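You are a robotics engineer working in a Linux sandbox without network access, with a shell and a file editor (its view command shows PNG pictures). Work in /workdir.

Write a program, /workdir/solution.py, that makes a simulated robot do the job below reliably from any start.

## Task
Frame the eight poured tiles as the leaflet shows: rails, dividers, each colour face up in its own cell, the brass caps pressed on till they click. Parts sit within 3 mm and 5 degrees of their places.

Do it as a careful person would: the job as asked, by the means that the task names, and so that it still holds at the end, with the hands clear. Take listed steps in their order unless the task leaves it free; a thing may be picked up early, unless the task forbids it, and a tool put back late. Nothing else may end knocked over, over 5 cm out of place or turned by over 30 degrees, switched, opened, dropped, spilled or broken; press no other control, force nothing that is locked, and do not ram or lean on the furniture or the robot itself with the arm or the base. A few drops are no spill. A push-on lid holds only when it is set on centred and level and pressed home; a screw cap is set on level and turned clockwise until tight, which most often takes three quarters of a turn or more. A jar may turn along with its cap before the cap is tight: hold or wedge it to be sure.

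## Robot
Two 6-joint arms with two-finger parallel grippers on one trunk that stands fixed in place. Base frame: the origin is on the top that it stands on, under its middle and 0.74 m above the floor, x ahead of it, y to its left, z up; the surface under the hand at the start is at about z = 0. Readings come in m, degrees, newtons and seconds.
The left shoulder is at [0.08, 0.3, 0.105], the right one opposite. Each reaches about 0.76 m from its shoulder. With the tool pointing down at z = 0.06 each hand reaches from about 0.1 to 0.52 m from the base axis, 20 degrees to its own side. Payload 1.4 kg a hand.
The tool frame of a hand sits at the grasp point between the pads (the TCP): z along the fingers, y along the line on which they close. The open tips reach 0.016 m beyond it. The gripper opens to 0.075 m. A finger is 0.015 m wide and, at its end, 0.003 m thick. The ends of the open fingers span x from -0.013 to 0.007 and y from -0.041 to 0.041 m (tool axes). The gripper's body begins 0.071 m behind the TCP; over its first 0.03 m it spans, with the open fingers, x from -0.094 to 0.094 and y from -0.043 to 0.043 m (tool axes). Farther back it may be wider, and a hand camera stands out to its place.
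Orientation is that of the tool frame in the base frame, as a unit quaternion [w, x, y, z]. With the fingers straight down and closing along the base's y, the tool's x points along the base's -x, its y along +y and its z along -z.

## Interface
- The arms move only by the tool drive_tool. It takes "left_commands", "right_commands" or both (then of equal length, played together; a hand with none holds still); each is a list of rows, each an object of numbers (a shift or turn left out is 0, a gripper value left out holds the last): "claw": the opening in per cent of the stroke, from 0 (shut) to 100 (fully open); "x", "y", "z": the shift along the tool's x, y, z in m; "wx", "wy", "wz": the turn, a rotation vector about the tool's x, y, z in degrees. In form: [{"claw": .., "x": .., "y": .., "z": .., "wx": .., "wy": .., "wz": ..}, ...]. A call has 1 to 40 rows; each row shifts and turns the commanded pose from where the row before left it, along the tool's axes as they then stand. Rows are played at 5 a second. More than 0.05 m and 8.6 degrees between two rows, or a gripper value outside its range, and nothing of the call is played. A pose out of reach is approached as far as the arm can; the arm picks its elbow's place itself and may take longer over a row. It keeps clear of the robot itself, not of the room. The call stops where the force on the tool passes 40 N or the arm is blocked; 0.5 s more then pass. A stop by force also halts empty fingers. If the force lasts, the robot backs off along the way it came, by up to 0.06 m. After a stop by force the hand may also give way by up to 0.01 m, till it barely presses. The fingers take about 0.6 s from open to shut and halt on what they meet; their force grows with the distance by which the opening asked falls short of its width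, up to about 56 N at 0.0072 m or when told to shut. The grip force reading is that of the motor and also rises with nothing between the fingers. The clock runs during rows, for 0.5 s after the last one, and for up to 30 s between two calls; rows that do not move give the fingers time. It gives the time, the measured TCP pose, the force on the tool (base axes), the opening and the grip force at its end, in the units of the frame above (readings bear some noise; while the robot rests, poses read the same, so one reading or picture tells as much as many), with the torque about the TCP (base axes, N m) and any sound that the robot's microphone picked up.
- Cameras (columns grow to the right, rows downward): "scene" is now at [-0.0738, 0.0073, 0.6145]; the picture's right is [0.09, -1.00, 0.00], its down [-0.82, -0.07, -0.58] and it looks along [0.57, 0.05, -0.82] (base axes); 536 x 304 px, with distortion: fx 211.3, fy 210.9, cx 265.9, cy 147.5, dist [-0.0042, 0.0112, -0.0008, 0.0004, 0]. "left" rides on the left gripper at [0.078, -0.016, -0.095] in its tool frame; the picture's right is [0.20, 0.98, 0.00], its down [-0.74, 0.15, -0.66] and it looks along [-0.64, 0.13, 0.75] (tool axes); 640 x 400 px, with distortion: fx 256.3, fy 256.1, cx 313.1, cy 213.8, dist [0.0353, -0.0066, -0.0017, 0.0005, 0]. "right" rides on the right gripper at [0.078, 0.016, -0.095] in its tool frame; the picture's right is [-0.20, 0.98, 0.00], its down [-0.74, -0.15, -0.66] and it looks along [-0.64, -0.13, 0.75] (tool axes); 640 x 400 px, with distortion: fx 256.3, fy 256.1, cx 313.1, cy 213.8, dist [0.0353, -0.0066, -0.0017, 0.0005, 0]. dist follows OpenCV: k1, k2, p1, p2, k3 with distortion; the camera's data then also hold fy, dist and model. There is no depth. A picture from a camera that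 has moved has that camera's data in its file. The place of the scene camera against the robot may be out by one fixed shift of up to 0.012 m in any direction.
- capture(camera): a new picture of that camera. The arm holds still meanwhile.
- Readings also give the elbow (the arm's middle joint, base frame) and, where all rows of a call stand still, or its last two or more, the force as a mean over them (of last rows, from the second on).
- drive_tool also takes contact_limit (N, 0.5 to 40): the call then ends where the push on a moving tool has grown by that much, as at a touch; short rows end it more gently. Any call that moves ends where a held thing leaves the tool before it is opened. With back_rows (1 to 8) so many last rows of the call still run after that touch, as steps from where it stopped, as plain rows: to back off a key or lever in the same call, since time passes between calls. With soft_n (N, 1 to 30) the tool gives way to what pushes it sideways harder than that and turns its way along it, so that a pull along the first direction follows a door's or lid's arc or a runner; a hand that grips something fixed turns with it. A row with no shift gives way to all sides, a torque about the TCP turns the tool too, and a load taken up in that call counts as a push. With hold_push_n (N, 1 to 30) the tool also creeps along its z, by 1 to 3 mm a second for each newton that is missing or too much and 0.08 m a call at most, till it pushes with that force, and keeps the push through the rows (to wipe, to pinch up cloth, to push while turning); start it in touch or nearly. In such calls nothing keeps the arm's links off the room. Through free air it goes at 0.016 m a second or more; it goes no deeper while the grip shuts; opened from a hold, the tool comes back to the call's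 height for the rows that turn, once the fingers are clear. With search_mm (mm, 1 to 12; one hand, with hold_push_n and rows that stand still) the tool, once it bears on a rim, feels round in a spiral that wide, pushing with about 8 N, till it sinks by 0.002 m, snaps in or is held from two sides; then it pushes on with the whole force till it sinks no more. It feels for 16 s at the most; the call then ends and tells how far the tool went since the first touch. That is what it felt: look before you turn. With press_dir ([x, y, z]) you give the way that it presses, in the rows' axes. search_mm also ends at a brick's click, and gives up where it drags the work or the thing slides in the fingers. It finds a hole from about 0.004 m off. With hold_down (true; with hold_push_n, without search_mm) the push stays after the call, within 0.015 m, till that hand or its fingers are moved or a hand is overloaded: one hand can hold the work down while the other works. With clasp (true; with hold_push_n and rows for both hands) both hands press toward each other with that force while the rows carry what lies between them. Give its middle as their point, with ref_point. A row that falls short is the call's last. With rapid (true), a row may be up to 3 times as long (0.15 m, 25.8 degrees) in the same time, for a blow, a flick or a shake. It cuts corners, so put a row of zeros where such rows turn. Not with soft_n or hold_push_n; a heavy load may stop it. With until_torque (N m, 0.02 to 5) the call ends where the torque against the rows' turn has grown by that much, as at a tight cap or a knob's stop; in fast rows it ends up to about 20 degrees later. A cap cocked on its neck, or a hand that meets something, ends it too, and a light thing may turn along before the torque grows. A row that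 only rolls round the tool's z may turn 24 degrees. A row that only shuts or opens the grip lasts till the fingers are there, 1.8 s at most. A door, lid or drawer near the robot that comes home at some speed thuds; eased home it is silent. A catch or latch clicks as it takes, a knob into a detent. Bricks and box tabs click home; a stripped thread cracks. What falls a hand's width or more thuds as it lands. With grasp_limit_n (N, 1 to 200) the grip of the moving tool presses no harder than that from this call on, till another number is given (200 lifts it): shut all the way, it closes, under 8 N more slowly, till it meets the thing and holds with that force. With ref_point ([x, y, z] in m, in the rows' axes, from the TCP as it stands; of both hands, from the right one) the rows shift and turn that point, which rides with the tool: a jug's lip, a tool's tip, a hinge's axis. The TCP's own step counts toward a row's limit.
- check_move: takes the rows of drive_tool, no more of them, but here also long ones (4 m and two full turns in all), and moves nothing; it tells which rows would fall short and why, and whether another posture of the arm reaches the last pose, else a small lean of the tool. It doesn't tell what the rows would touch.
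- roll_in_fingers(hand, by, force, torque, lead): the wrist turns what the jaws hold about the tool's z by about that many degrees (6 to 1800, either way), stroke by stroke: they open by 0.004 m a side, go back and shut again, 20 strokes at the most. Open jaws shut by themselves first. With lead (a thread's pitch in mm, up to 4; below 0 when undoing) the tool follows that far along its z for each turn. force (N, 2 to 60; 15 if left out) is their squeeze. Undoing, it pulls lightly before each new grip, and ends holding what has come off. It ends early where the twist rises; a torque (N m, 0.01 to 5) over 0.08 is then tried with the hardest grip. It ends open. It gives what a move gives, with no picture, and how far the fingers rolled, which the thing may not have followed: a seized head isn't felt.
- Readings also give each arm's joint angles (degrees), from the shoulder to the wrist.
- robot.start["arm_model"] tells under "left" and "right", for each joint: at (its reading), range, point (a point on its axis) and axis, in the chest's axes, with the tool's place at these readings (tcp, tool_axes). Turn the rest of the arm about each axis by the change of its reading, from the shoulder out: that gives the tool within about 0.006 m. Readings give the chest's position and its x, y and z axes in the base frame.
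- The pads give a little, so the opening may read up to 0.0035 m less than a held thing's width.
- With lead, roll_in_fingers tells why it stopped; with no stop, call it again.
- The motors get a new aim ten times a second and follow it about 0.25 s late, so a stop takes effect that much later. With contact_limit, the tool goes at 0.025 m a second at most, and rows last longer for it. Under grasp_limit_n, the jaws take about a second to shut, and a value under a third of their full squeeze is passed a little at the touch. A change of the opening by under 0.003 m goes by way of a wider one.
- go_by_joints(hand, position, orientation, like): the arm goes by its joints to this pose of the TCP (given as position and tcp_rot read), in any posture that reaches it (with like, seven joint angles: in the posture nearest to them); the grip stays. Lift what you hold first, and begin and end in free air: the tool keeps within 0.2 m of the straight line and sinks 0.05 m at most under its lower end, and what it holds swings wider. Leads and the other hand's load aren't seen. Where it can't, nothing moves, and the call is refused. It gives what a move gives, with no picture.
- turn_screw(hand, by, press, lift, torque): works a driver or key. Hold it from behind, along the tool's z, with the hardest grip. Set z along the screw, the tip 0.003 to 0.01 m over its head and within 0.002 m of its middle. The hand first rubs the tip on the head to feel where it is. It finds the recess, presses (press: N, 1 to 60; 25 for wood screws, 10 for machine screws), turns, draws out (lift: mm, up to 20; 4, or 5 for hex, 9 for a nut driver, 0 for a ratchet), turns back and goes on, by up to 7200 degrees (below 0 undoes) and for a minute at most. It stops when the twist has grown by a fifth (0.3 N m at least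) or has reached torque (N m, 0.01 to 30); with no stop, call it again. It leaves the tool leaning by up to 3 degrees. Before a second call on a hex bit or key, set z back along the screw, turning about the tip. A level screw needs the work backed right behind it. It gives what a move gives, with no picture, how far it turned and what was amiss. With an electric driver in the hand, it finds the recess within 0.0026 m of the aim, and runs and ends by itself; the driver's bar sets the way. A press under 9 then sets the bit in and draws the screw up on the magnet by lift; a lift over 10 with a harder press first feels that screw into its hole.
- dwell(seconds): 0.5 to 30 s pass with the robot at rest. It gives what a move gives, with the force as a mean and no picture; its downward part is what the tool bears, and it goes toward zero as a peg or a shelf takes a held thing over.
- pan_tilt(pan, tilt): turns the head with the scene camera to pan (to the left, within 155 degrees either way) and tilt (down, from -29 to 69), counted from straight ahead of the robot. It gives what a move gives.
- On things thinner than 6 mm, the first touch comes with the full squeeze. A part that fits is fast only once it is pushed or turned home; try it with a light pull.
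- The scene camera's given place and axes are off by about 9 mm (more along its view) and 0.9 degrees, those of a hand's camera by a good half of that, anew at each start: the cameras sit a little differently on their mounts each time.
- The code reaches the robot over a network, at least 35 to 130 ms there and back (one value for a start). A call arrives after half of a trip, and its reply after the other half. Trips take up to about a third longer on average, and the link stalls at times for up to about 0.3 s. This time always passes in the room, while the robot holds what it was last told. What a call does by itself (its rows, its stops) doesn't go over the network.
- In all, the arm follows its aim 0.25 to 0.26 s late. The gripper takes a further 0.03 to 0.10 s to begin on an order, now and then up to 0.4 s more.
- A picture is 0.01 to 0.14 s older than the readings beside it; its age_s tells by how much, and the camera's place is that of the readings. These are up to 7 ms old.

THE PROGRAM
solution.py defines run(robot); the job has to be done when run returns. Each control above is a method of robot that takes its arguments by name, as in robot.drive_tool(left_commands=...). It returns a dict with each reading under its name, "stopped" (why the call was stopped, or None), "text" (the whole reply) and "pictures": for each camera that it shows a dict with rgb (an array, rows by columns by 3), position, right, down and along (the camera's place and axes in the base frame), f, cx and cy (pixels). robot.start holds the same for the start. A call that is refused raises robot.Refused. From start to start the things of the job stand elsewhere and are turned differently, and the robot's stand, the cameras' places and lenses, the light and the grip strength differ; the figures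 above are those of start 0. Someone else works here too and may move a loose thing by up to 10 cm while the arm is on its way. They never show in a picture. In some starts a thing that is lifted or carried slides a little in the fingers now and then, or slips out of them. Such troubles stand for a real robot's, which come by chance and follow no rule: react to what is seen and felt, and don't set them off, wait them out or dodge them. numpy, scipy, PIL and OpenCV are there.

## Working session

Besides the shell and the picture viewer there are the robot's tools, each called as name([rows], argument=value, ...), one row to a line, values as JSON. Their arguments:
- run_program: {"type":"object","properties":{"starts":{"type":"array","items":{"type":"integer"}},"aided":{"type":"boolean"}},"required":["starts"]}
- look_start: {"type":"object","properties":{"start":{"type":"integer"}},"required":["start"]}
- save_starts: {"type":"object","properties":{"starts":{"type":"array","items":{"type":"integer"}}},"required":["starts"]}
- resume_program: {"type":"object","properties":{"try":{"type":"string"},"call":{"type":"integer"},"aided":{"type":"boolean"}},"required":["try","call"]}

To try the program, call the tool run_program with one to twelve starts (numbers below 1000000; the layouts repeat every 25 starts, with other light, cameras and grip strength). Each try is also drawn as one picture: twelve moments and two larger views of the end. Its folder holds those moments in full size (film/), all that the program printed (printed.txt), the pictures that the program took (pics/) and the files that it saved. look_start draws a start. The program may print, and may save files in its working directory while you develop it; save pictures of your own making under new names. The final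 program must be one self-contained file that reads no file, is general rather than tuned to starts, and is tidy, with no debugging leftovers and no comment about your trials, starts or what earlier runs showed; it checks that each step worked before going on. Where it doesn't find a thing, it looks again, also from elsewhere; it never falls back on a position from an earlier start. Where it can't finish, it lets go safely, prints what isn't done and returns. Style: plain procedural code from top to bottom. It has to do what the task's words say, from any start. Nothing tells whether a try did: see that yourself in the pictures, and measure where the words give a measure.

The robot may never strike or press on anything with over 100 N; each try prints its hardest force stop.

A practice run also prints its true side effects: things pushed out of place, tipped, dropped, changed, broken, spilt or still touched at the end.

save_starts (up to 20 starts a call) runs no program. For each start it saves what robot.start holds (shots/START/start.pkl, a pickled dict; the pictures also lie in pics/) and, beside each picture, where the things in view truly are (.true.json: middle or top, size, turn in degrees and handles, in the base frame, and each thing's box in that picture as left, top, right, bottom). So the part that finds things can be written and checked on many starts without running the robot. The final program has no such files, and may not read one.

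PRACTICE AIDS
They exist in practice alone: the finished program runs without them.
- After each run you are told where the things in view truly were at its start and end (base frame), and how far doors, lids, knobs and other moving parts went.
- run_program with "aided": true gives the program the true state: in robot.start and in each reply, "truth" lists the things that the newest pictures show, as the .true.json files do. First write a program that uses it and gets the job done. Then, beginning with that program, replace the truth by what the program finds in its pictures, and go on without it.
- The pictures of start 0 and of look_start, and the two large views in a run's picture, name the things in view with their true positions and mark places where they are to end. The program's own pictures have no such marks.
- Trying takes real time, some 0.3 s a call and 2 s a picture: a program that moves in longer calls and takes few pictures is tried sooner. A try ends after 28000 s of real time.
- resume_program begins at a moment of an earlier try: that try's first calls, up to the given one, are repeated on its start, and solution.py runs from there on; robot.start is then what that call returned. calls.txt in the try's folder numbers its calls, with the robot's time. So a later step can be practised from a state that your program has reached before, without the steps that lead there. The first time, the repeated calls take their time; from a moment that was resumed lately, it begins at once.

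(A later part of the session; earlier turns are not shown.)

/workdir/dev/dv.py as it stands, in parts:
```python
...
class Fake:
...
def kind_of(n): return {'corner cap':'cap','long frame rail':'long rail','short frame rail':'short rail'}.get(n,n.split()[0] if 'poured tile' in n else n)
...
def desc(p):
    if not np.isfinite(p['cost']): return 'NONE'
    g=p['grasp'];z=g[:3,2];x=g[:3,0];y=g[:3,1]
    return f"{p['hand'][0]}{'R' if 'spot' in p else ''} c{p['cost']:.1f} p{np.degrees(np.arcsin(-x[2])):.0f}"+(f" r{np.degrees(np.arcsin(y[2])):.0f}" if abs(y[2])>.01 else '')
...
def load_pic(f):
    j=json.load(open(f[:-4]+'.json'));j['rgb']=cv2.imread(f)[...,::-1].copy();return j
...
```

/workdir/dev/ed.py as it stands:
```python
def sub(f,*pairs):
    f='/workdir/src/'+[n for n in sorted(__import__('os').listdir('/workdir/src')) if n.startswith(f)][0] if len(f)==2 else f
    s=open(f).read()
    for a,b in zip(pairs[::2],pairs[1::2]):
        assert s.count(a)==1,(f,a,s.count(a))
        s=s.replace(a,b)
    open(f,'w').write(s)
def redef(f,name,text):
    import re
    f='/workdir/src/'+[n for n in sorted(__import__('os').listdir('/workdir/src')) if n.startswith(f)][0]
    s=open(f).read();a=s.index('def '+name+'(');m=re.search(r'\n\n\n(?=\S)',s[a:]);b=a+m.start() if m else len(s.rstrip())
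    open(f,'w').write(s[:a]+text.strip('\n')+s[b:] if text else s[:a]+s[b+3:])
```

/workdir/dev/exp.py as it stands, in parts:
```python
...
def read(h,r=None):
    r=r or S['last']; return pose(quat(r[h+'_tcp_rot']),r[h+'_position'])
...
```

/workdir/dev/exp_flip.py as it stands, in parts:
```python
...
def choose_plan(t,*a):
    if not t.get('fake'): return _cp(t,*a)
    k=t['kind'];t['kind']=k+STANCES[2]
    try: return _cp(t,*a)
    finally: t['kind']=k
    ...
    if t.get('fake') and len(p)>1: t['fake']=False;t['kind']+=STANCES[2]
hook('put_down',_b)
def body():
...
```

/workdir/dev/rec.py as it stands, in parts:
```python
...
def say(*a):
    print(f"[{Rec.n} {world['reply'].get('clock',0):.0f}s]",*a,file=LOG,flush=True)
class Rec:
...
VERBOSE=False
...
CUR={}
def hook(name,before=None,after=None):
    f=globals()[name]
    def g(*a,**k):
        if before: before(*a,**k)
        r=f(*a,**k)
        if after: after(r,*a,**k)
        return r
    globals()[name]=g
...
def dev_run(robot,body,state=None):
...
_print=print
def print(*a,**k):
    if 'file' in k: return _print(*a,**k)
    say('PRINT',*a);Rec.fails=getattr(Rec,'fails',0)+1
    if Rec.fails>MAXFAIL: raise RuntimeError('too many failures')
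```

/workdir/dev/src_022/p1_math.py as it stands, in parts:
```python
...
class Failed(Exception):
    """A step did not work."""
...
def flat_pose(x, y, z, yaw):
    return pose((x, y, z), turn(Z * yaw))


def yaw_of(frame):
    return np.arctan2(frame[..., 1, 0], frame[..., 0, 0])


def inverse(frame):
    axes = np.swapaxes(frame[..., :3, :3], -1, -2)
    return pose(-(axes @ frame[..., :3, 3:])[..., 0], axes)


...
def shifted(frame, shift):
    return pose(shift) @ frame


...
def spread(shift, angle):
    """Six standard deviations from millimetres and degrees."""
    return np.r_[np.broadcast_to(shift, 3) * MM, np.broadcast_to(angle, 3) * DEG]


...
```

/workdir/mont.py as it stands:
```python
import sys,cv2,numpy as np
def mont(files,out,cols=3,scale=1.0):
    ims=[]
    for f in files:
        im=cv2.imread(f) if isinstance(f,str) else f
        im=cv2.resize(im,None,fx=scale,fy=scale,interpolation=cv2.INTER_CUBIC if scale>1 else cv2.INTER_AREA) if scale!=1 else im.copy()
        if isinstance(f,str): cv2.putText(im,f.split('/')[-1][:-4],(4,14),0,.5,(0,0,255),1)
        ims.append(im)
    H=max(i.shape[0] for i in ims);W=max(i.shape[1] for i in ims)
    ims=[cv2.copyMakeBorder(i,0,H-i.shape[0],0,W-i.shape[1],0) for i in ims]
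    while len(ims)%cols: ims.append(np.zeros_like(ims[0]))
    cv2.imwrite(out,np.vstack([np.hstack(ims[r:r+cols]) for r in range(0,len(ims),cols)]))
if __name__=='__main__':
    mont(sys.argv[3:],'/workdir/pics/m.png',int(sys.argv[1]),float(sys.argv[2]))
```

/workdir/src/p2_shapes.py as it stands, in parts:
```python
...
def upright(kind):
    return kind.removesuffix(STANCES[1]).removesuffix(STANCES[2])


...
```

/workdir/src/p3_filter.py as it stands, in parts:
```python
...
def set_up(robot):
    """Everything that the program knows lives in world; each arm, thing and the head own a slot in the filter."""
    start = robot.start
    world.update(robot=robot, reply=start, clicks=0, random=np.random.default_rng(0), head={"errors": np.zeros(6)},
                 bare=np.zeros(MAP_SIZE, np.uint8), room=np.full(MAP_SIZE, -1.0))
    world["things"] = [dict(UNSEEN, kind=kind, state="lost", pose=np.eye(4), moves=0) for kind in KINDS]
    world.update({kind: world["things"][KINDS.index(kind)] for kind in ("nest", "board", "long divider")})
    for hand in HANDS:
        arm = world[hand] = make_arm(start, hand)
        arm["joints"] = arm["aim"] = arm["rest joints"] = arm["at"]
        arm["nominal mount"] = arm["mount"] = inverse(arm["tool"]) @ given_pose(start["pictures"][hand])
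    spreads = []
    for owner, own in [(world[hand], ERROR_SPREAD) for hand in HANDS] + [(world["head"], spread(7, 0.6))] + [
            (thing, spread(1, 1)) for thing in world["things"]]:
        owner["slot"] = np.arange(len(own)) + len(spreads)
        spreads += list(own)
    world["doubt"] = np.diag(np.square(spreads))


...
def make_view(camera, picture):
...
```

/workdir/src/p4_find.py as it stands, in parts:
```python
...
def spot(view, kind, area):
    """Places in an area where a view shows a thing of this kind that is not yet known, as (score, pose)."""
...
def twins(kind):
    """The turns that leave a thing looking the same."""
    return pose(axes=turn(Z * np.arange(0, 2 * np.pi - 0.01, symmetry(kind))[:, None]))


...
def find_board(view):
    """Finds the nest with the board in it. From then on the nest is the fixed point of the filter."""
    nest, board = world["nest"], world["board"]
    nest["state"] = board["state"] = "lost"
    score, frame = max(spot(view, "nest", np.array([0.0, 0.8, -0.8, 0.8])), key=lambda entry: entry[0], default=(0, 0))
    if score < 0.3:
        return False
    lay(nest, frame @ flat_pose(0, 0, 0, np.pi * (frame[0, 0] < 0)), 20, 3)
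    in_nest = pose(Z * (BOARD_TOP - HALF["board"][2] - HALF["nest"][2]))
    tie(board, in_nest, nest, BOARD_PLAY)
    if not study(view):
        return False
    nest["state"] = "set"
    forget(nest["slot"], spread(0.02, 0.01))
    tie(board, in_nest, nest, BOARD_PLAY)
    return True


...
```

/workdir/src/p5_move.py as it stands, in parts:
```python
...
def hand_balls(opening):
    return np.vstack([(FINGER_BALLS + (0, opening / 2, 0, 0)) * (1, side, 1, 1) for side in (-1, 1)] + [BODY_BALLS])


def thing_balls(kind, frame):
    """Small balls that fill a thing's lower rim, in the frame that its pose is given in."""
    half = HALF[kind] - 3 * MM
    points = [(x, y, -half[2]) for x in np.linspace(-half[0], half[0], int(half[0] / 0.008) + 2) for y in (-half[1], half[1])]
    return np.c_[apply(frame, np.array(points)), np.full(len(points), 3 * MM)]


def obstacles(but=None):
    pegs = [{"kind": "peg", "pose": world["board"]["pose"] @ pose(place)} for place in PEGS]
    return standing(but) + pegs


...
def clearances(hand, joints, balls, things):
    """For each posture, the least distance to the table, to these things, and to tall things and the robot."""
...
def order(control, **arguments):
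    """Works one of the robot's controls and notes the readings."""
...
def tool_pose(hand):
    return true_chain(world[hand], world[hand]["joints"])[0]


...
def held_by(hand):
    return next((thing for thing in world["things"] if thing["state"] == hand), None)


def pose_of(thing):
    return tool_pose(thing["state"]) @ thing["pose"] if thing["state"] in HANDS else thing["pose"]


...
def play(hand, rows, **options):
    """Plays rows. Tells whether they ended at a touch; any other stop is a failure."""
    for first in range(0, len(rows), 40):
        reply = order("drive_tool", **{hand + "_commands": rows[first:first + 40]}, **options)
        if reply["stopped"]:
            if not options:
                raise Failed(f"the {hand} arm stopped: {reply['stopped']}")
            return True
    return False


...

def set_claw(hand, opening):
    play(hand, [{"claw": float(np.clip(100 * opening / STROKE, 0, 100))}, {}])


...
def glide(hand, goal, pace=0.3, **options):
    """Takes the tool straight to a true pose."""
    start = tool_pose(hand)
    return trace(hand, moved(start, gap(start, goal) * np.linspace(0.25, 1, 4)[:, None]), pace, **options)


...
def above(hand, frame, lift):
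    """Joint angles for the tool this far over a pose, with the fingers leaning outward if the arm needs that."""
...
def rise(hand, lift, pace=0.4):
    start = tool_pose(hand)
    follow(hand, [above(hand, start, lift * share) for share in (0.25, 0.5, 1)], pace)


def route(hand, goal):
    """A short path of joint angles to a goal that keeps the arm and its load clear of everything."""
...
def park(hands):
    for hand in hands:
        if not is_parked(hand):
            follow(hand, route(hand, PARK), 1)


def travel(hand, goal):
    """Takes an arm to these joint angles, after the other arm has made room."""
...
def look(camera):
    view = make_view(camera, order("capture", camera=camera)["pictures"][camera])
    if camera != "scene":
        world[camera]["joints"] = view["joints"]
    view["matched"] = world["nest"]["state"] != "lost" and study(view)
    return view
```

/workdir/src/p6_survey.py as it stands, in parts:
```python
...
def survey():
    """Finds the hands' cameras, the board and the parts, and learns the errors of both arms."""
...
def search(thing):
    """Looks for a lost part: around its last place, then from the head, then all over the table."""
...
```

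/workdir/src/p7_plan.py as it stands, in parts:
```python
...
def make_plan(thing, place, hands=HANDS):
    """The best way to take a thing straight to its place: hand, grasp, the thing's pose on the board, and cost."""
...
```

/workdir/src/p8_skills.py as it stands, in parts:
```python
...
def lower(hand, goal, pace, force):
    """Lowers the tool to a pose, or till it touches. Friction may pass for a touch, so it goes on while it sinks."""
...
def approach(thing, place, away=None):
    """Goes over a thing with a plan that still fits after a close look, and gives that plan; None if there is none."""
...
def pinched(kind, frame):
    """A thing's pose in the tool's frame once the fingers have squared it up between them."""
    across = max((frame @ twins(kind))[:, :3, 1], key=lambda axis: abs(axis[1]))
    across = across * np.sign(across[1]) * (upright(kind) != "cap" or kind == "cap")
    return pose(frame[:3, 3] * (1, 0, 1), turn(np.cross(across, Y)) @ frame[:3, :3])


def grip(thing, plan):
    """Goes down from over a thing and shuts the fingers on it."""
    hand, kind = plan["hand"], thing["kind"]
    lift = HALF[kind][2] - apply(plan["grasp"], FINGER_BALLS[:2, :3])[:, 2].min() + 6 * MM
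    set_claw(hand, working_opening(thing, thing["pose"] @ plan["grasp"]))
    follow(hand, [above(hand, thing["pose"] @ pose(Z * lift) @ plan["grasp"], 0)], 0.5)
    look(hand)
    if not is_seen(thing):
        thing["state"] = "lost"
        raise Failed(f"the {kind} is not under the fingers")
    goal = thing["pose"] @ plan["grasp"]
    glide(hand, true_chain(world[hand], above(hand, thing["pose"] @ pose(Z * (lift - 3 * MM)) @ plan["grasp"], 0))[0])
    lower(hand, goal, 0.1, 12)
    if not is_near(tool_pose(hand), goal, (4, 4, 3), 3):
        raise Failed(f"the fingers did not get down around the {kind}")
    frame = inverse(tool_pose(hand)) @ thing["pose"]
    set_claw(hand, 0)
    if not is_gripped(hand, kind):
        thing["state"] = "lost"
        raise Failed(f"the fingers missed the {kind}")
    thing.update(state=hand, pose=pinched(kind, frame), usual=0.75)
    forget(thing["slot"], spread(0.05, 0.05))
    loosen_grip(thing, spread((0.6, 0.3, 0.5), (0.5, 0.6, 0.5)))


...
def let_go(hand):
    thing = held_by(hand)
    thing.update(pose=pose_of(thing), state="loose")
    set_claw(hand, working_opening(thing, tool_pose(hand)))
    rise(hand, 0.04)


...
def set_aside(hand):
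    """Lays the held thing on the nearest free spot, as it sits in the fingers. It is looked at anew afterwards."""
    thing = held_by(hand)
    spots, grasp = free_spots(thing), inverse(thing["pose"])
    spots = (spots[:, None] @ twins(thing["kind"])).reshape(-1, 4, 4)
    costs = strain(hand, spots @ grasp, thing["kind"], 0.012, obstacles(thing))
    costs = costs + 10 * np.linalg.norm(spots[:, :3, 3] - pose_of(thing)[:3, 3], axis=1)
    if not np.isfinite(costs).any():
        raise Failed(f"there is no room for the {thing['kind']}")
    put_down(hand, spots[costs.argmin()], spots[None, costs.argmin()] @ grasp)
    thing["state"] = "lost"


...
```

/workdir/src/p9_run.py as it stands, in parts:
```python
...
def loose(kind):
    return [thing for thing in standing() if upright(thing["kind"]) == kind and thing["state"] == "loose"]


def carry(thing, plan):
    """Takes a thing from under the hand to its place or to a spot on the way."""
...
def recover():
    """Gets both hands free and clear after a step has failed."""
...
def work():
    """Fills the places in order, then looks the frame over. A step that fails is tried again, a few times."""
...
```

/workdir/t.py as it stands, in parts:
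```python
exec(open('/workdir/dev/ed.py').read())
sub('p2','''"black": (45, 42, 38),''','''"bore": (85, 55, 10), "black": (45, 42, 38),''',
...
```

View /workdir/pics/m.png

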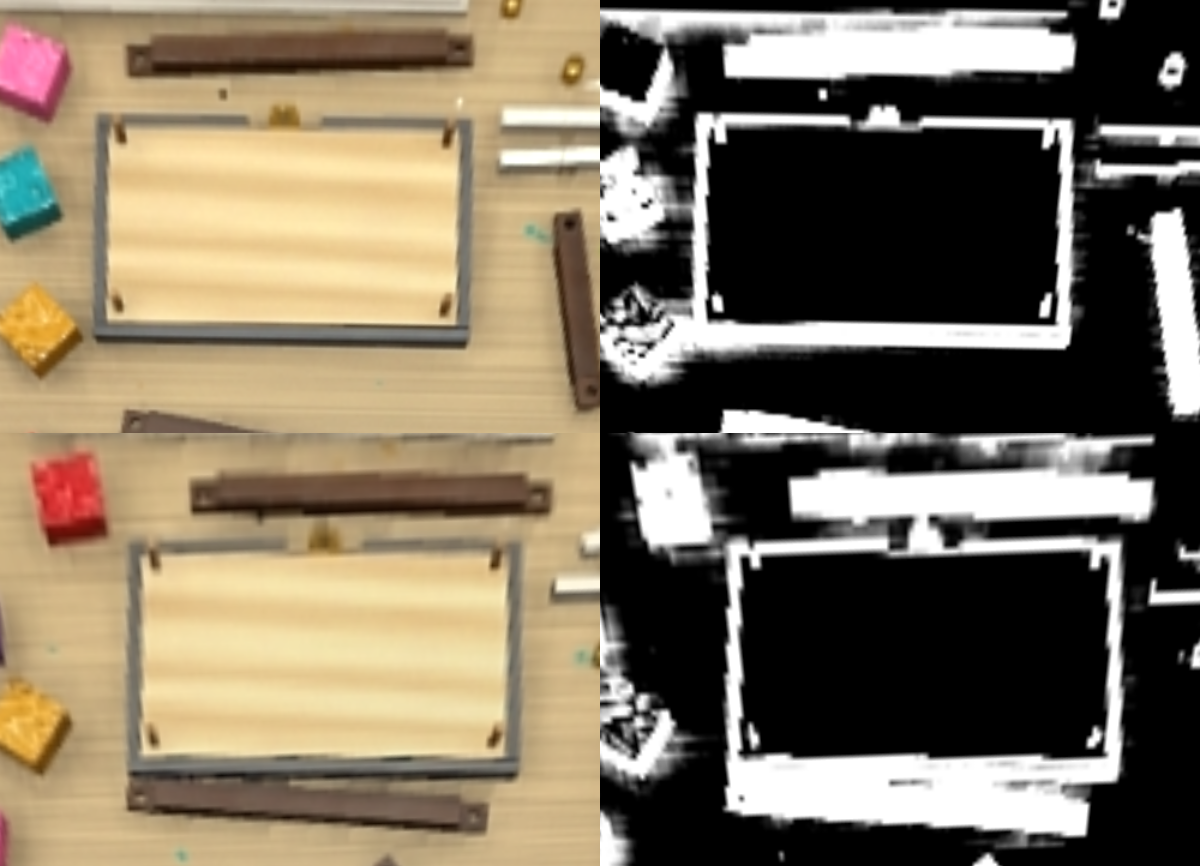

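```bash
cd /workdir; export OPENBLAS_NUM_THREADS=1; cat > t6.py <<'E'
exec(open('dev/dv.py').read())
st=pickle.load(open('shots/23/start.pkl','rb'));ims=[]
for d in sorted(glob.glob('runs/02[234]_*')):
    w=pickle.load(open(glob.glob(d+'/state_*end*')[0],'rb'))[1];e=w['head']['errors']/spread(1,1)
    set_up(Fake(st))
    for h in HANDS: world[h]['joints']=PARK
    f=sorted(glob.glob(d+'/pics/*_scene.png'))[1];out=[]
    v=make_view('scene',load_pic(f))
    for dz in (-45,-30,-15,0,15,30,45):
        world['head']['errors']=np.r_[0,0,dz*MM,0,0,0]
        out.append(max([s for s,f in spot(v,'nest',np.array([0.0, 0.8, -0.8, 0.8]))],default=0))
    print(d[5:],np.round(e,1),np.round(out,2))
E
python3 t6.py
```

```text
022_start103 [-3.7 -0.5 -1.4  0.4  0.5 -0. ] [0.19 0.34 0.64 0.7  0.58 0.4  0.28]
022_start105 [ 3.1  0.4  3.  -0.2 -0.3  0.1] [0.18 0.18 0.36 0.64 0.69 0.57 0.45]
022_start107 [11.6  2.5 -0.2  0.2 -1.   0.2] [0.   0.2  0.48 0.67 0.62 0.4  0.29]
022_start108 [ 4.4  6.9 -2.8  0.9 -0.3 -0.1] [0.28 0.38 0.65 0.71 0.54 0.3  0.19]
022_start109 [-2.1 -2.9  2.8 -0.6  0.2  0.1] [0.18 0.17 0.24 0.5  0.57 0.47 0.38]
022_start110 [ 9.1 -3.9 -5.2  0.3 -0.9  0.3] [0.27 0.45 0.65 0.65 0.46 0.33 0.22]
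023_start111 [ 0.3 -1.4 -8.9  0.5  0.  -0. ] [0.23 0.46 0.64 0.62 0.5  0.39 0.29]
023_start112 [ -2.3 -10.1  -3.8  -0.6   0.2  -0. ] [0.   0.21 0.54 0.67 0.58 0.45 0.36]
023_start113 [-12.    5.3  -1.1   0.6   1.   -0.1] [0.23 0.21 0.5  0.6  0.53 0.44 0.35]
023_start114 [-3.2 -2.9  5.9 -0.5  0.3  0. ] [0.26 0.   0.27 0.55 0.63 0.51 0.4 ]
023_start117 [-2.5 -0.4  7.6 -0.8  0.3 -0.1] [0.2  0.2  0.2  0.44 0.63 0.62 0.54]
023_start120 [ 2.9 -1.8  0.1  0.1 -0.2  0. ] [0.16 0.22 0.49 0.68 0.64 0.51 0.38]
024_start122 [ 4.4  0.3  3.8 -0.3 -0.4  0. ] [0.2  0.18 0.32 0.6  0.66 0.57 0.44]
024_start123 [0. 0. 0. 0. 0. 0.] [0.22 0.21 0.16 0.16 0.33 0.62 0.63]
024_start124 [-4.1  0.2 10.9 -0.7  0.3  0. ] [0.21 0.21 0.19 0.35 0.61 0.62 0.48]
```

```bash
cd /workdir; export OPENBLAS_NUM_THREADS=1; cat > /tmp/e.py <<'E'
exec(open('/workdir/dev/ed.py').read())
sub('p4','''    score, frame = max(spot(view, "nest", np.array([0.0, 0.8, -0.8, 0.8])), key=lambda entry: entry[0], default=(0, 0))
    if score < 0.3:
        return False
''','''    found = []
    for depth in np.arange(-45, 61, 15) * MM:
        world["head"]["errors"] = np.r_[Z * depth, 0, 0, 0]
        found += [(score, depth, frame) for score, frame in spot(view, "nest", np.array([0.0, 0.8, -0.8, 0.8]))]
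    score, depth, frame = max(found, key=lambda entry: entry[0], default=(0, 0, 0))
    world["head"]["errors"] = np.r_[Z * depth, 0, 0, 0]
    if score < 0.3:
        return False
''','''    """Finds the nest with the board in it. From then on the nest is the fixed point of the filter."""
''','''    """Finds the nest with the board in it, trying errors of the camera along its view.

    From then on the nest is the fixed point of the filter.
    """
''')
sub('p3','spread(7, 0.6)','spread((7, 7, 14), 0.6)')
sub('p5','''            if not options:
''','''            if "contact_limit" not in options:
''','''def set_claw(hand, opening):
    play(hand, [{"claw": float(np.clip(100 * opening / STROKE, 0, 100))}, {}])
''','''def set_claw(hand, opening, force=200):
    play(hand, [{"claw": float(np.clip(100 * opening / STROKE, 0, 100))}, {}], grasp_limit_n=force)
''')
redef('p8','put_down','''def draw_back(hand):
    """Draws the open fingers out lengthwise; nearly level if they lean so far that a thing may lie on the lower one."""
    tool = tool_pose(hand)
    glide(hand, shifted(tool, -0.02 * tool[:3, 2] * (1, 1, 0.2 if abs(tool[2, 1]) > 0.6 else 1)), 0.1)


def put_down(hand, spot_pose, path):
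    """Takes the tool along a path that ends with the held thing on a free spot. A tumbled thing is then sought anew."""
    thing = held_by(hand)
    thing["moves"] += 1
    travel(hand, above(hand, path[0], 0.025))
    look(hand)
    for number, frame in enumerate(path[:-1]):
        glide(hand, frame, contact_limit=25)
        if number == 0:
            set_claw(hand, 0, 10)
    lower(hand, shifted(path[-1], -7 * MM * Z), 0.1, 7)
    if thing["kind"] in PARTS:
        let_go(hand)
        lay(thing, flat_pose(*thing["pose"][:2, 3], spot_pose[2, 3], yaw_of(thing["pose"])), 3, 3)
    else:
        thing.update(pose=spot_pose, state="lost")
        set_claw(hand, 2 * HALF[thing["kind"]][1] + 3.5 * MM)
        draw_back(hand)
        rise(hand, 0.04)
''')
sub('p8','''    spots = (spots[:, None] @ twins(thing["kind"])).reshape(-1, 4, 4)
''','''    spots = np.concatenate([*(spots[:, None] @ twins(thing["kind"])), [thing["origin"]]])
''','''    costs = costs + 10 * np.linalg.norm(spots[:, :3, 3] - pose_of(thing)[:3, 3], axis=1)
    if not np.isfinite(costs).any():
        raise Failed(f"there is no room for the {thing['kind']}")
''','''    costs = np.r_[(costs + 10 * np.linalg.norm(spots[:, :3, 3] - pose_of(thing)[:3, 3], axis=1))[:-1], 50]
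''','''    """Lays the held thing on the nearest free spot, as it sits in the fingers. It is looked at anew afterwards."""''',
'''    """Lays the held thing on the nearest free spot, or else back where it was. It is looked at anew afterwards."""''',
'''thing.update(state=hand, pose=pinched(kind, frame), usual=0.75)''','''thing.update(state=hand, origin=thing["pose"], pose=pinched(kind, frame), usual=0.75)''')
E
python3 /tmp/e.py; cat > t5.py <<'E'
exec(open('dev/dv.py').read())
PL={k:p for S in STEPS for k,p in S}
for d in ('022_start103','022_start107','022_start105','022_start109'):
  for i in (2,3,4,10):
    S=sorted(glob.glob(f'runs/{d}/state_*bring*'))[0];world.update(pickle.load(open(S,'rb'))[1]);t=world['things'][i];k=t['kind'];t['kind']=k+STANCES[2];t['moves']=3
    p=choose_plan(t,PL[k],HANDS);h=p['hand']
    if len(p['path'])==1: continue
    world[h]['joints']=above(h,t['pose']@p['grasp'],.035);t.update(state=h,pose=inverse(p['grasp']));world['reply'][h+'_opening']=.02
    t0=time.time()
    try:
        r=route(h,above(h,p['path'][0],.025));J=np.concatenate(np.linspace(np.vstack([world[h]['joints'],r])[:-1],r,20,axis=1))
        B=np.vstack([hand_balls(.02),thing_balls(t['kind'],t['pose'])]);print(d,k,desc(p),np.round(np.min(clearances(h,J,B,obstacles()),1)*1000),round(time.time()-t0,1))
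    except Failed as e: print(d,k,desc(p),e)
E
python3 t5.py
```

```text
022_start103 long rail lR c1.1 p-0 [28. 24. 93.] 1.1
022_start103 long rail lR c0.9 p-10 [34. 21. 38.] 0.2
022_start103 short rail rR c0.4 p-18 [28. 36. 52.] 1.0
022_start103 long divider rR c1.1 p-10 [27. 25. 26.] 1.7
022_start107 long rail lR c0.4 p-10 [28. 26. 24.] 1.0
022_start107 long rail lR c0.9 p-0 [28. 52. 22.] 1.0
022_start107 short rail rR c0.6 p-18 [28. 38. 66.] 1.0
022_start107 long divider rR c2.2 p-10 [27. 27.  7.] 1.1
022_start105 long rail rR c0.1 p-10 [19. 31. -0.] 1.0
022_start105 long rail lR c2.3 p-18 [28. 48. 32.] 1.0
022_start105 short rail rR c0.8 p-18 [28. 20. 25.] 1.6
022_start105 long divider rR c1.3 p-18 no clear way for the right arm
022_start109 long rail lR c0.9 p-0 [28. 25. 40.] 0.9
022_start109 long rail lR c2.0 p-0 [28. 30. 19.] 0.8
022_start109 short rail rR c0.6 p-18 [28. 19. 62.] 0.8
022_start109 long divider rR c1.1 p-10 [27. 37. 56.] 1.4
```

```bash
cd /workdir; ls shots/22/pics; python3 -c "
import json;j=json.load(open('shots/22/pics/000_scene.true.json'));print(type(j));print(j if isinstance(j,dict) and 0 else str(j)[:400])"; cat >> dev/rec.py <<'E'
def layout_of(start):
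    P=np.array([t['centre'] for t in start['truth']]);best=[]
    for n in range(25):
        j=json.load(open(f'/workdir/shots/{n}/pics/000_scene.true.json'));j=j if isinstance(j,list) else j['things']
        Q=np.array([t['centre'] for t in j]);best.append((np.linalg.norm(P[:,None]-Q,axis=2).min(1)<.004).sum())
    return int(np.argmax(best))
E
```

```text
000_left.json
000_left.png
000_left.true.json
000_right.json
000_right.png
000_right.true.json
000_scene.json
000_scene.png
000_scene.true.json
<class 'dict'>
{'time_s': 0.0, 'things': [{'name': 'long frame rail', 'centre': [0.511, 0.013, 0.006], 'size': [0.288, 0.022, 0.012], 'yaw': -88.0, 'tilt': 0, 'foot_top_z': [0.0, 0.012], 'box': [240, 147, 308, 154]}, {'name': 'short frame rail', 'centre': [0.409, -0.335, 0.006], 'size': [0.16, 0.022, 0.012], 'yaw': -166.0, 'tilt': 0, 'foot_top_z': [0.0, 0.012], 'box': [351, 159, 377, 194]}, {'name': 'long frame 
```

```bash
cd /workdir; export OPENBLAS_NUM_THREADS=1; cat > dev/exp_mix.py <<'E'
exec(open('/workdir/dev/dv.py').read())
exec(open('/workdir/dev/rec.py').read())
PL={k:p for S in STEPS for k,p in S}
_cp=choose_plan
def choose_plan(t,*a):
    if not t.get('fake'): return _cp(t,*a)
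    k=t['kind'];t['kind']=k+t['fake']
    try: return _cp(t,*a)
    finally: t['kind']=k
def _b(h,s,p):
    t=held_by(h);CUR['t']=t
    if t.get('fake') and (len(p)>1 or p[0][2,2]>-.7): t['kind']+=t['fake'];t['fake']=False
hook('put_down',_b)
def peek(tag,h):
    t=CUR['t'];order('capture',camera=h);T=sorted([x for x in Rec.truth if kind_of(x['name'])==upright(t['kind'])],key=lambda x:np.linalg.norm(tool_pose(h)[:3,3]-x['centre']))[:1]
    say('PEEK',tag,np.round(tool_pose(h)[:3,3]*1000,1),[(x['centre'],x['yaw'],x['tilt']) for x in T])
def experiment(todo):
    global MAXFAIL,VERBOSE
    MAXFAIL=30;VERBOSE=True
    hook('draw_back',lambda h:peek('open',h),lambda r,h:peek('back',h))
    hook('lower',after=lambda r,h,*a:held_by(h) and peek('low',h))
    survey()
    for k,st in todo:
        try:
            recover()
            t=min([t for t in loose(k) if t['kind']==k],key=lambda t:make_plan(t,PL[k])['cost']);say('=== PART',k,st);t['fake']=STANCES[st];t['moves']=2
            for i in range(4):
                plan=approach(t,PL[k])
                if not plan: break
                carry(t,plan)
                if t['state']=='lost': search(t)
                if t['state']!='loose' or t['kind'] in PARTS and not t['fake']: break
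            t['fake']=False
        except (Failed,world['robot'].Refused,ValueError) as e: print('F',e)
    recover();park(HANDS)
def body():
    n=layout_of(world['robot'].start);say('layout',n,os.getcwd())
    if n==22: experiment([('short divider',1),('short divider',2),('long divider',1),('long rail',2),('short divider',1)])
    elif n==18: experiment([('long divider',2),('short divider',1),('short divider',2),('short rail',1),('short divider',1)])
    else: survey();work();recover();park(HANDS);_print('ALL SET')
def run(robot):
    dev_run(robot,body)
E
cp dev/exp_mix.py solution.py; python3 -c "compile(open('solution.py').read(),'s','exec')"
```

```text
(no output)
```

run_program(starts=[147,143,148,149,115,116], aided=true)

```text
start 147: the program ran to its end; ended at 790 s after 331 calls; force stops 0; side effects: none; picture: runs/025_start147/film.png
truly, at the start (base frame, m): long frame rail middle [0.511, 0.013, 0.006], turned -88.0 degrees; short frame rail middle [0.409, -0.335, 0.006], turned -166.0 degrees; long frame rail middle [0.179, 0.014, 0.006], turned -100.0 degrees; short frame rail middle [0.3, -0.22, 0.006], turned 8.0 degrees; long divider middle [0.343, -0.285, 0.005], turned 0.0 degrees; short divider middle [0.426, -0.211, 0.005], turned -87.0 degrees; short divider middle [0.458, -0.212, 0.005], turned -90.0 degrees; short divider middle [0.526, -0.379, 0.005], turned -97.0 degrees; teal poured tile middle [0.388, 0.242, 0.01], turned 115.0 degrees; gold poured tile middle [0.276, 0.226, 0.01], turned -136.0 degrees; cream poured tile middle [0.485, 0.442, 0.01], turned 51.0 degrees; blue poured tile middle [0.302, 0.333, 0.01], turned 6.0 degrees; purple poured tile middle [0.501, 0.345, 0.01], turned 130.0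 degrees; pink poured tile middle [0.487, 0.235, 0.01], turned -111.0 degrees; red poured tile middle [0.153, 0.226, 0.01], turned -135.0 degrees; corner cap middle [0.547, -0.254, 0.007], turned 43.0 degrees
truly, at the end (base frame, m): long frame rail middle [0.511, 0.013, 0.006], turned -88.0 degrees; short frame rail middle [0.409, -0.335, 0.006], turned -166.0 degrees; long frame rail middle [0.204, 0.025, 0.006], turned 83.0 degrees; short frame rail middle [0.298, -0.22, 0.006], turned 8.0 degrees; long divider middle [0.397, 0.537, 0.005], turned 179.0 degrees; short divider middle [0.363, -0.026, 0.018], turned -147.0 degrees; short divider middle [0.705, -0.309, 0.005], turned -98.0 degrees; short divider middle [0.526, -0.379, 0.005], turned -97.0 degrees; teal poured tile middle [0.388, 0.242, 0.01], turned 115.0 degrees; gold poured tile middle [0.276, 0.226, 0.01], turned -136.0 degrees; cream poured tile middle [0.485, 0.442, 0.01], turned 51.0 degrees; green poured tile middle [0.266, 0.458, 0.01], turned 61.0 degrees; blue poured tile middle [0.302, 0.333, 0.01], turned 6.0 degrees; purple poured tile middle [0.501, 0.345, 0.01], turned 130.0 degrees; pink poured tile middle [0.487, 0.235, 0.01], turned -111.0 degrees; red poured tile middle [0.153, 0.226, 0.01], turned -135.0 degrees

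start 143: the program ran to its end; ended at 1041 s after 377 calls; force stops 0; side effects: none; picture: runs/025_start143/film.png
truly, at the start (base frame, m): long frame rail middle [0.513, 0.324, 0.006], turned -89.0 degrees; short frame rail middle [0.298, 0.125, 0.006], turned 0.0 degrees; long frame rail middle [0.196, 0.382, 0.006], turned -102.0 degrees; short frame rail middle [0.301, 0.084, 0.006], turned -180.0 degrees; long divider middle [0.248, -0.044, 0.005], turned -178.0 degrees; short divider middle [0.438, 0.058, 0.005], turned -54.0 degrees; short divider middle [0.569, -0.122, 0.005], turned 46.0 degrees; short divider middle [0.598, 0.092, 0.005], turned 42.0 degrees; teal poured tile middle [0.41, 0.751, 0.01], turned -140.0 degrees; gold poured tile middle [0.294, 0.549, 0.01], turned -124.0 degrees; cream poured tile middle [0.524, 0.651, 0.01], turned -122.0 degrees; green poured tile middle [0.258, 0.704, 0.01], turned -91.0 degrees; blue poured tile middle [0.397, 0.661, 0.01], turned 12.0 degrees; purple poured tile middle [0.494, 0.54, 0.01], turned -91.0 degrees; pink poured tile middle [0.387, 0.555, 0.01], turned 121.0 degrees; red poured tile middle [0.093, 0.594, 0.01], turned 174.0 degrees
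truly, at the end (base frame, m): long frame rail middle [0.479, 0.332, 0.006], turned -96.0 degrees; short frame rail middle [0.298, 0.125, 0.006], turned 0.0 degrees; long frame rail middle [0.196, 0.382, 0.006], turned -102.0 degrees; short frame rail middle [0.502, 0.264, 0.015], turned 167.0 degrees; long divider middle [0.253, -0.064, 0.005], turned 47.0 degrees; short divider middle [0.434, 0.001, 0.005], turned -116.0 degrees; short divider middle [0.569, -0.122, 0.005], turned 46.0 degrees; short divider middle [0.551, 0.112, 0.006], turned 48.0 degrees; teal poured tile middle [0.41, 0.751, 0.01], turned -140.0 degrees; gold poured tile middle [0.294, 0.549, 0.01], turned -124.0 degrees; cream poured tile middle [0.519, 0.655, 0.01], turned -110.0 degrees; green poured tile middle [0.258, 0.704, 0.01], turned -91.0 degrees; blue poured tile middle [0.397, 0.661, 0.01], turned 12.0 degrees; purple poured tile middle [0.494, 0.54, 0.01], turned -91.0 degrees; pink poured tile middle [0.387, 0.555, 0.01], turned 121.0 degrees; corner cap middle [0.188, 0.18, 0.007], turned 156.0 degrees

start 148: the program ran to its end; ended at 1238 s after 708 calls; force stops 0; side effects: none; picture: runs/025_start148/film.png
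truly, at the start (base frame, m): long frame rail middle [0.495, -0.061, 0.006], turned -90.0 degrees; short frame rail middle [0.138, -0.12, 0.006], turned -141.0 degrees; long frame rail middle [0.249, -0.013, 0.006], turned -93.0 degrees; short frame rail middle [0.252, -0.277, 0.006], turned -2.0 degrees; long divider middle [0.315, -0.381, 0.005], turned -10.0 degrees; short divider middle [0.422, -0.264, 0.005], turned -87.0 degrees; short divider middle [0.471, -0.284, 0.005], turned -71.0 degrees; short divider middle [0.59, -0.333, 0.005], turned 68.0 degrees; teal poured tile middle [0.255, 0.334, 0.01], turned -78.0 degrees; gold poured tile middle [0.308, 0.21, 0.01], turned 59.0 degrees; cream poured tile middle [0.664, 0.315, 0.01], turned -167.0 degrees; green poured tile middle [0.141, 0.006, 0.01], turned 152.0 degrees; blue poured tile middle [0.429, 0.351, 0.01], turned -157.0 degrees; purple poured tile middle [0.386, 0.26, 0.01], turned -84.0 degrees; pink poured tile middle [0.214, 0.254, 0.01], turned -93.0 degrees; red poured tile middle [0.487, 0.177, 0.01], turned -80.0 degrees
truly, at the end (base frame, m): long frame rail middle [0.293, -0.025, 0.019], turned -90.0 degrees; short frame rail middle [0.363, 0.108, 0.019], turned 0.0 degrees; long frame rail middle [0.432, -0.025, 0.019], turned -90.0 degrees; short frame rail middle [0.363, -0.158, 0.019], turned 0.0 degrees; long divider middle [0.363, -0.025, 0.018], turned 90.0 degrees; short divider middle [0.363, 0.038, 0.018], turned 0.0 degrees; short divider middle [0.363, -0.09, 0.018], turned -1.0 degrees; short divider middle [0.363, -0.025, 0.018], turned 0.0 degrees; teal poured tile middle [0.396, 0.069, 0.023], turned 0.0 degrees; gold poured tile middle [0.395, 0.007, 0.023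], turned -180.0 degrees; cream poured tile middle [0.395, -0.057, 0.023], turned -179.0 degrees; green poured tile middle [0.395, -0.122, 0.023], turned 90.0 degrees; blue poured tile middle [0.33, 0.07, 0.023], turned 180.0 degrees; purple poured tile middle [0.329, 0.006, 0.023], turned 0.0 degrees; pink poured tile middle [0.332, -0.056, 0.023], turned 0.0 degrees; red poured tile middle [0.332, -0.122, 0.023], turned -180.0 degrees
ALL SET

start 149: the program ran to its end; ended at 2059 s after 945 calls; force stops 0; side effects: none; picture: runs/025_start149/film.png
truly, at the start (base frame, m): long frame rail middle [0.507, 0.006, 0.006], turned -88.0 degrees; short frame rail middle [0.277, -0.344, 0.006], turned 5.0 degrees; long frame rail middle [0.151, 0.027, 0.006], turned 107.0 degrees; short frame rail middle [0.167, -0.205, 0.006], turned -2.0 degrees; long divider middle [0.331, -0.3, 0.005], turned -1.0 degrees; short divider middle [0.599, -0.204, 0.005], turned 76.0 degrees; short divider middle [0.471, -0.217, 0.005], turned 49.0 degrees; short divider middle [0.527, -0.33, 0.005], turned 13.0 degrees; teal poured tile middle [0.394, 0.427, 0.01], turned 140.0 degrees; gold poured tile middle [0.493, 0.3, 0.01], turned -84.0 degrees; cream poured tile middle [0.607, 0.359, 0.01], turned 21.0 degrees; green poured tile middle [0.362, 0.263, 0.01], turned -93.0 degrees; blue poured tile middle [0.226, 0.398, 0.01], turned 121.0 degrees; purple poured tile middle [0.489, 0.219, 0.01], turned 115.0 degrees; pink poured tile middle [0.244, 0.252, 0.01], turned 77.0 degrees; red poured tile middle [0.03, 0.132, 0.01], turned -154.0 degrees
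truly, at the end (base frame, m): long frame rail middle [0.293, 0.025, 0.019], turned -90.0 degrees; short frame rail middle [0.363, -0.108, 0.019], turned 0.0 degrees; long frame rail middle [0.432, 0.026, 0.019], turned 90.0 degrees; short frame rail middle [0.362, 0.159, 0.019], turned 0.0 degrees; long divider middle [0.364, 0.026, 0.018], turned 90.0 degrees; short divider middle [0.363, -0.037, 0.018], turned 0.0 degrees; short divider middle [0.363, 0.09, 0.018], turned 0.0 degrees; short divider middle [0.363, 0.026, 0.018], turned 0.0 degrees; teal poured tile middle [0.396, 0.121, 0.023], turned 180.0 degrees; gold poured tile middle [0.395, 0.058, 0.023], turned -1.0 degrees; cream poured tile middle [0.395, -0.006, 0.023], turned 90.0 degrees; green poured tile middle [0.396, -0.07, 0.023], turned -90.0 degrees; blue poured tile middle [0.332, 0.122, 0.023], turned 90.0 degrees; purple poured tile middle [0.329, 0.058, 0.023], turned 180.0 degrees; pink poured tile middle [0.33, -0.005, 0.023], turned 179.0 degrees; red poured tile middle [0.333, -0.069, 0.023], turned -90.0 degrees
ALL SET

start 115: the program ran to its end; ended at 1168 s after 725 calls; force stops 0; side effects: none; picture: runs/025_start115/film.png
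truly, at the start (base frame, m): long frame rail middle [0.498, -0.181, 0.006], turned -89.0 degrees; short frame rail middle [0.39, -0.535, 0.006], turned 7.0 degrees; long frame rail middle [0.208, -0.102, 0.006], turned -85.0 degrees; short frame rail middle [0.205, -0.365, 0.006], turned 7.0 degrees; long divider middle [0.293, -0.459, 0.005], turned 12.0 degrees; short divider middle [0.381, -0.382, 0.005], turned 172.0 degrees; short divider middle [0.472, -0.43, 0.005], turned -84.0 degrees; short divider middle [0.51, -0.433, 0.005], turned -88.0 degrees; teal poured tile middle [0.398, 0.079, 0.01], turned 28.0 degrees; gold poured tile middle [0.089, 0.061, 0.01], turned -144.0 degrees; cream poured tile middle [0.394, 0.184, 0.01], turned -25.0 degrees; green poured tile middle [0.295, 0.076, 0.01], turned -153.0 degrees; blue poured tile middle [0.615, 0.184, 0.01], turned 123.0 degrees; purple poured tile middle [0.485, 0.02, 0.01], turned -99.0 degrees; pink poured tile middle [0.31, 0.22, 0.01], turned 11.0 degrees; red poured tile middle [0.49, 0.15, 0.01], turned -78.0 degrees
truly, at the end (base frame, m): long frame rail middle [0.293, -0.174, 0.019], turned -90.0 degrees; short frame rail middle [0.363, -0.308, 0.019], turned 0.0 degrees; long frame rail middle [0.432, -0.174, 0.019], turned -90.0 degrees; short frame rail middle [0.362, -0.041, 0.019], turned 0.0 degrees; long divider middle [0.363, -0.174, 0.018], turned 90.0 degrees; short divider middle [0.363, -0.11, 0.018], turned 180.0 degrees; short divider middle [0.363, -0.239, 0.018], turned 1.0 degrees; short divider middle [0.363, -0.174, 0.018], turned 0.0 degrees; teal poured tile middle [0.396, -0.077, 0.023], turned 0.0 degrees; gold poured tile middle [0.395, -0.143, 0.023],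 turned 0.0 degrees; cream poured tile middle [0.396, -0.206, 0.023], turned -90.0 degrees; green poured tile middle [0.396, -0.27, 0.023], turned -90.0 degrees; blue poured tile middle [0.33, -0.078, 0.023], turned -180.0 degrees; purple poured tile middle [0.331, -0.141, 0.023], turned -90.0 degrees; pink poured tile middle [0.331, -0.207, 0.023], turned -91.0 degrees; red poured tile middle [0.329, -0.27, 0.023], turned -180.0 degrees
ALL SET

start 116: the program ran to its end; ended at 1159 s after 627 calls; force stops 0; side effects: none; picture: runs/025_start116/film.png
truly, at the start (base frame, m): long frame rail middle [0.45, 0.004, 0.006], turned -88.0 degrees; short frame rail middle [0.25, -0.149, 0.006], turned 2.0 degrees; long frame rail middle [0.116, -0.061, 0.006], turned 90.0 degrees; short frame rail middle [0.198, -0.235, 0.006], turned 2.0 degrees; long divider middle [0.31, -0.282, 0.005], turned 1.0 degrees; short divider middle [0.587, -0.314, 0.005], turned -165.0 degrees; short divider middle [0.536, -0.246, 0.005], turned 168.0 degrees; short divider middle [0.447, -0.312, 0.005], turned 178.0 degrees; teal poured tile middle [0.564, 0.374, 0.01], turned 132.0 degrees; cream poured tile middle [0.26, 0.402, 0.01], turned 124.0 degrees; green poured tile middle [0.121, 0.18, 0.01], turned -76.0 degrees; blue poured tile middle [0.391, 0.419, 0.01], turned 152.0 degrees; purple poured tile middle [0.421, 0.284, 0.01], turned 62.0 degrees; pink poured tile middle [0.216, 0.25, 0.01], turned 68.0 degrees; red poured tile middle [0.305, 0.25, 0.01], turned -125.0 degrees; corner cap middle [0.166, -0.026, 0.007], turned 102.0 degrees
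truly, at the end (base frame, m): long frame rail middle [0.382, 0.025, 0.019], turned -90.0 degrees; short frame rail middle [0.313, 0.158, 0.019], turned 0.0 degrees; long frame rail middle [0.243, 0.025, 0.019], turned 90.0 degrees; short frame rail middle [0.313, -0.109, 0.019], turned 0.0 degrees; long divider middle [0.312, 0.026, 0.018], turned 90.0 degrees; short divider middle [0.312, 0.026, 0.018], turned 180.0 degrees; short divider middle [0.313, -0.038, 0.018], turned 180.0 degrees; short divider middle [0.312, 0.09, 0.018], turned -180.0 degrees; teal poured tile middle [0.344, 0.121, 0.023], turned 180.0 degrees; gold poured tile middle [0.126, 0.362, 0.01], turned 12.0 degrees; cream poured tile middle [0.26, 0.402, 0.01], turned 124.0 degrees; green poured tile middle [0.121, 0.18, 0.01], turned -76.0 degrees; blue poured tile middle [0.391, 0.419, 0.01], turned 152.0 degrees; purple poured tile middle [0.421, 0.284, 0.01], turned 62.0 degrees; pink poured tile middle [0.216, 0.25, 0.01], turned 68.0 degrees; red poured tile middle [0.305, 0.25, 0.01], turned -125.0 degrees
work
    print(f"Trying again: {trouble}")
    ~~~~~^^^^^^^^^^^^^^^^^^^^^^^^^^^^
  File "<string>", line 87, in print
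RuntimeError: too many failures
```

```bash
cd /workdir; ls; wc -l src/*.py; ls -d tries/* 2>/dev/null | tail -20; cat lg.sh
```

```text
__pycache__
a.txt
b.txt
build.py
cal1.py
cal2.py
cal3.py
cal4.py
cal5.py
cal6.py
cal7.py
crop.py
dev
exam_show.py
exam_show2.py
exam_test.py
flip_test.py
lay.py
lg.sh
mont.py
pics
plan_test.py
runs
shots
show.py
solution.py
src
start0
t.py
t2.py
t3.py
t4.py
t5.py
t6.py
   200 src/p1_math.py
   308 src/p2_shapes.py
   316 src/p3_filter.py
   252 src/p4_find.py
   246 src/p5_move.py
   202 src/p6_survey.py
   209 src/p7_plan.py
   330 src/p8_skills.py
   119 src/p9_run.py
  2182 total
#!/bin/bash
# lg.sh run from to : compact log between call numbers
awk -v a=$2 -v b=$3 '{n=substr($1,2)+0} n>=a&&n<=b' runs/$1*/log.txt | sed -E 's/ +/ /g; s/\[ /[/g; s/ \]/]/g; s/study //; s/drive /d/; s/^\[([0-9]+) [0-9]+s\]/\1/; s/\{.stopped.: .TOUCH.\}/TOUCH/; s/([0-9])\.0?([] ,])/\1\2/g' | cut -c1-${4:-170}
```

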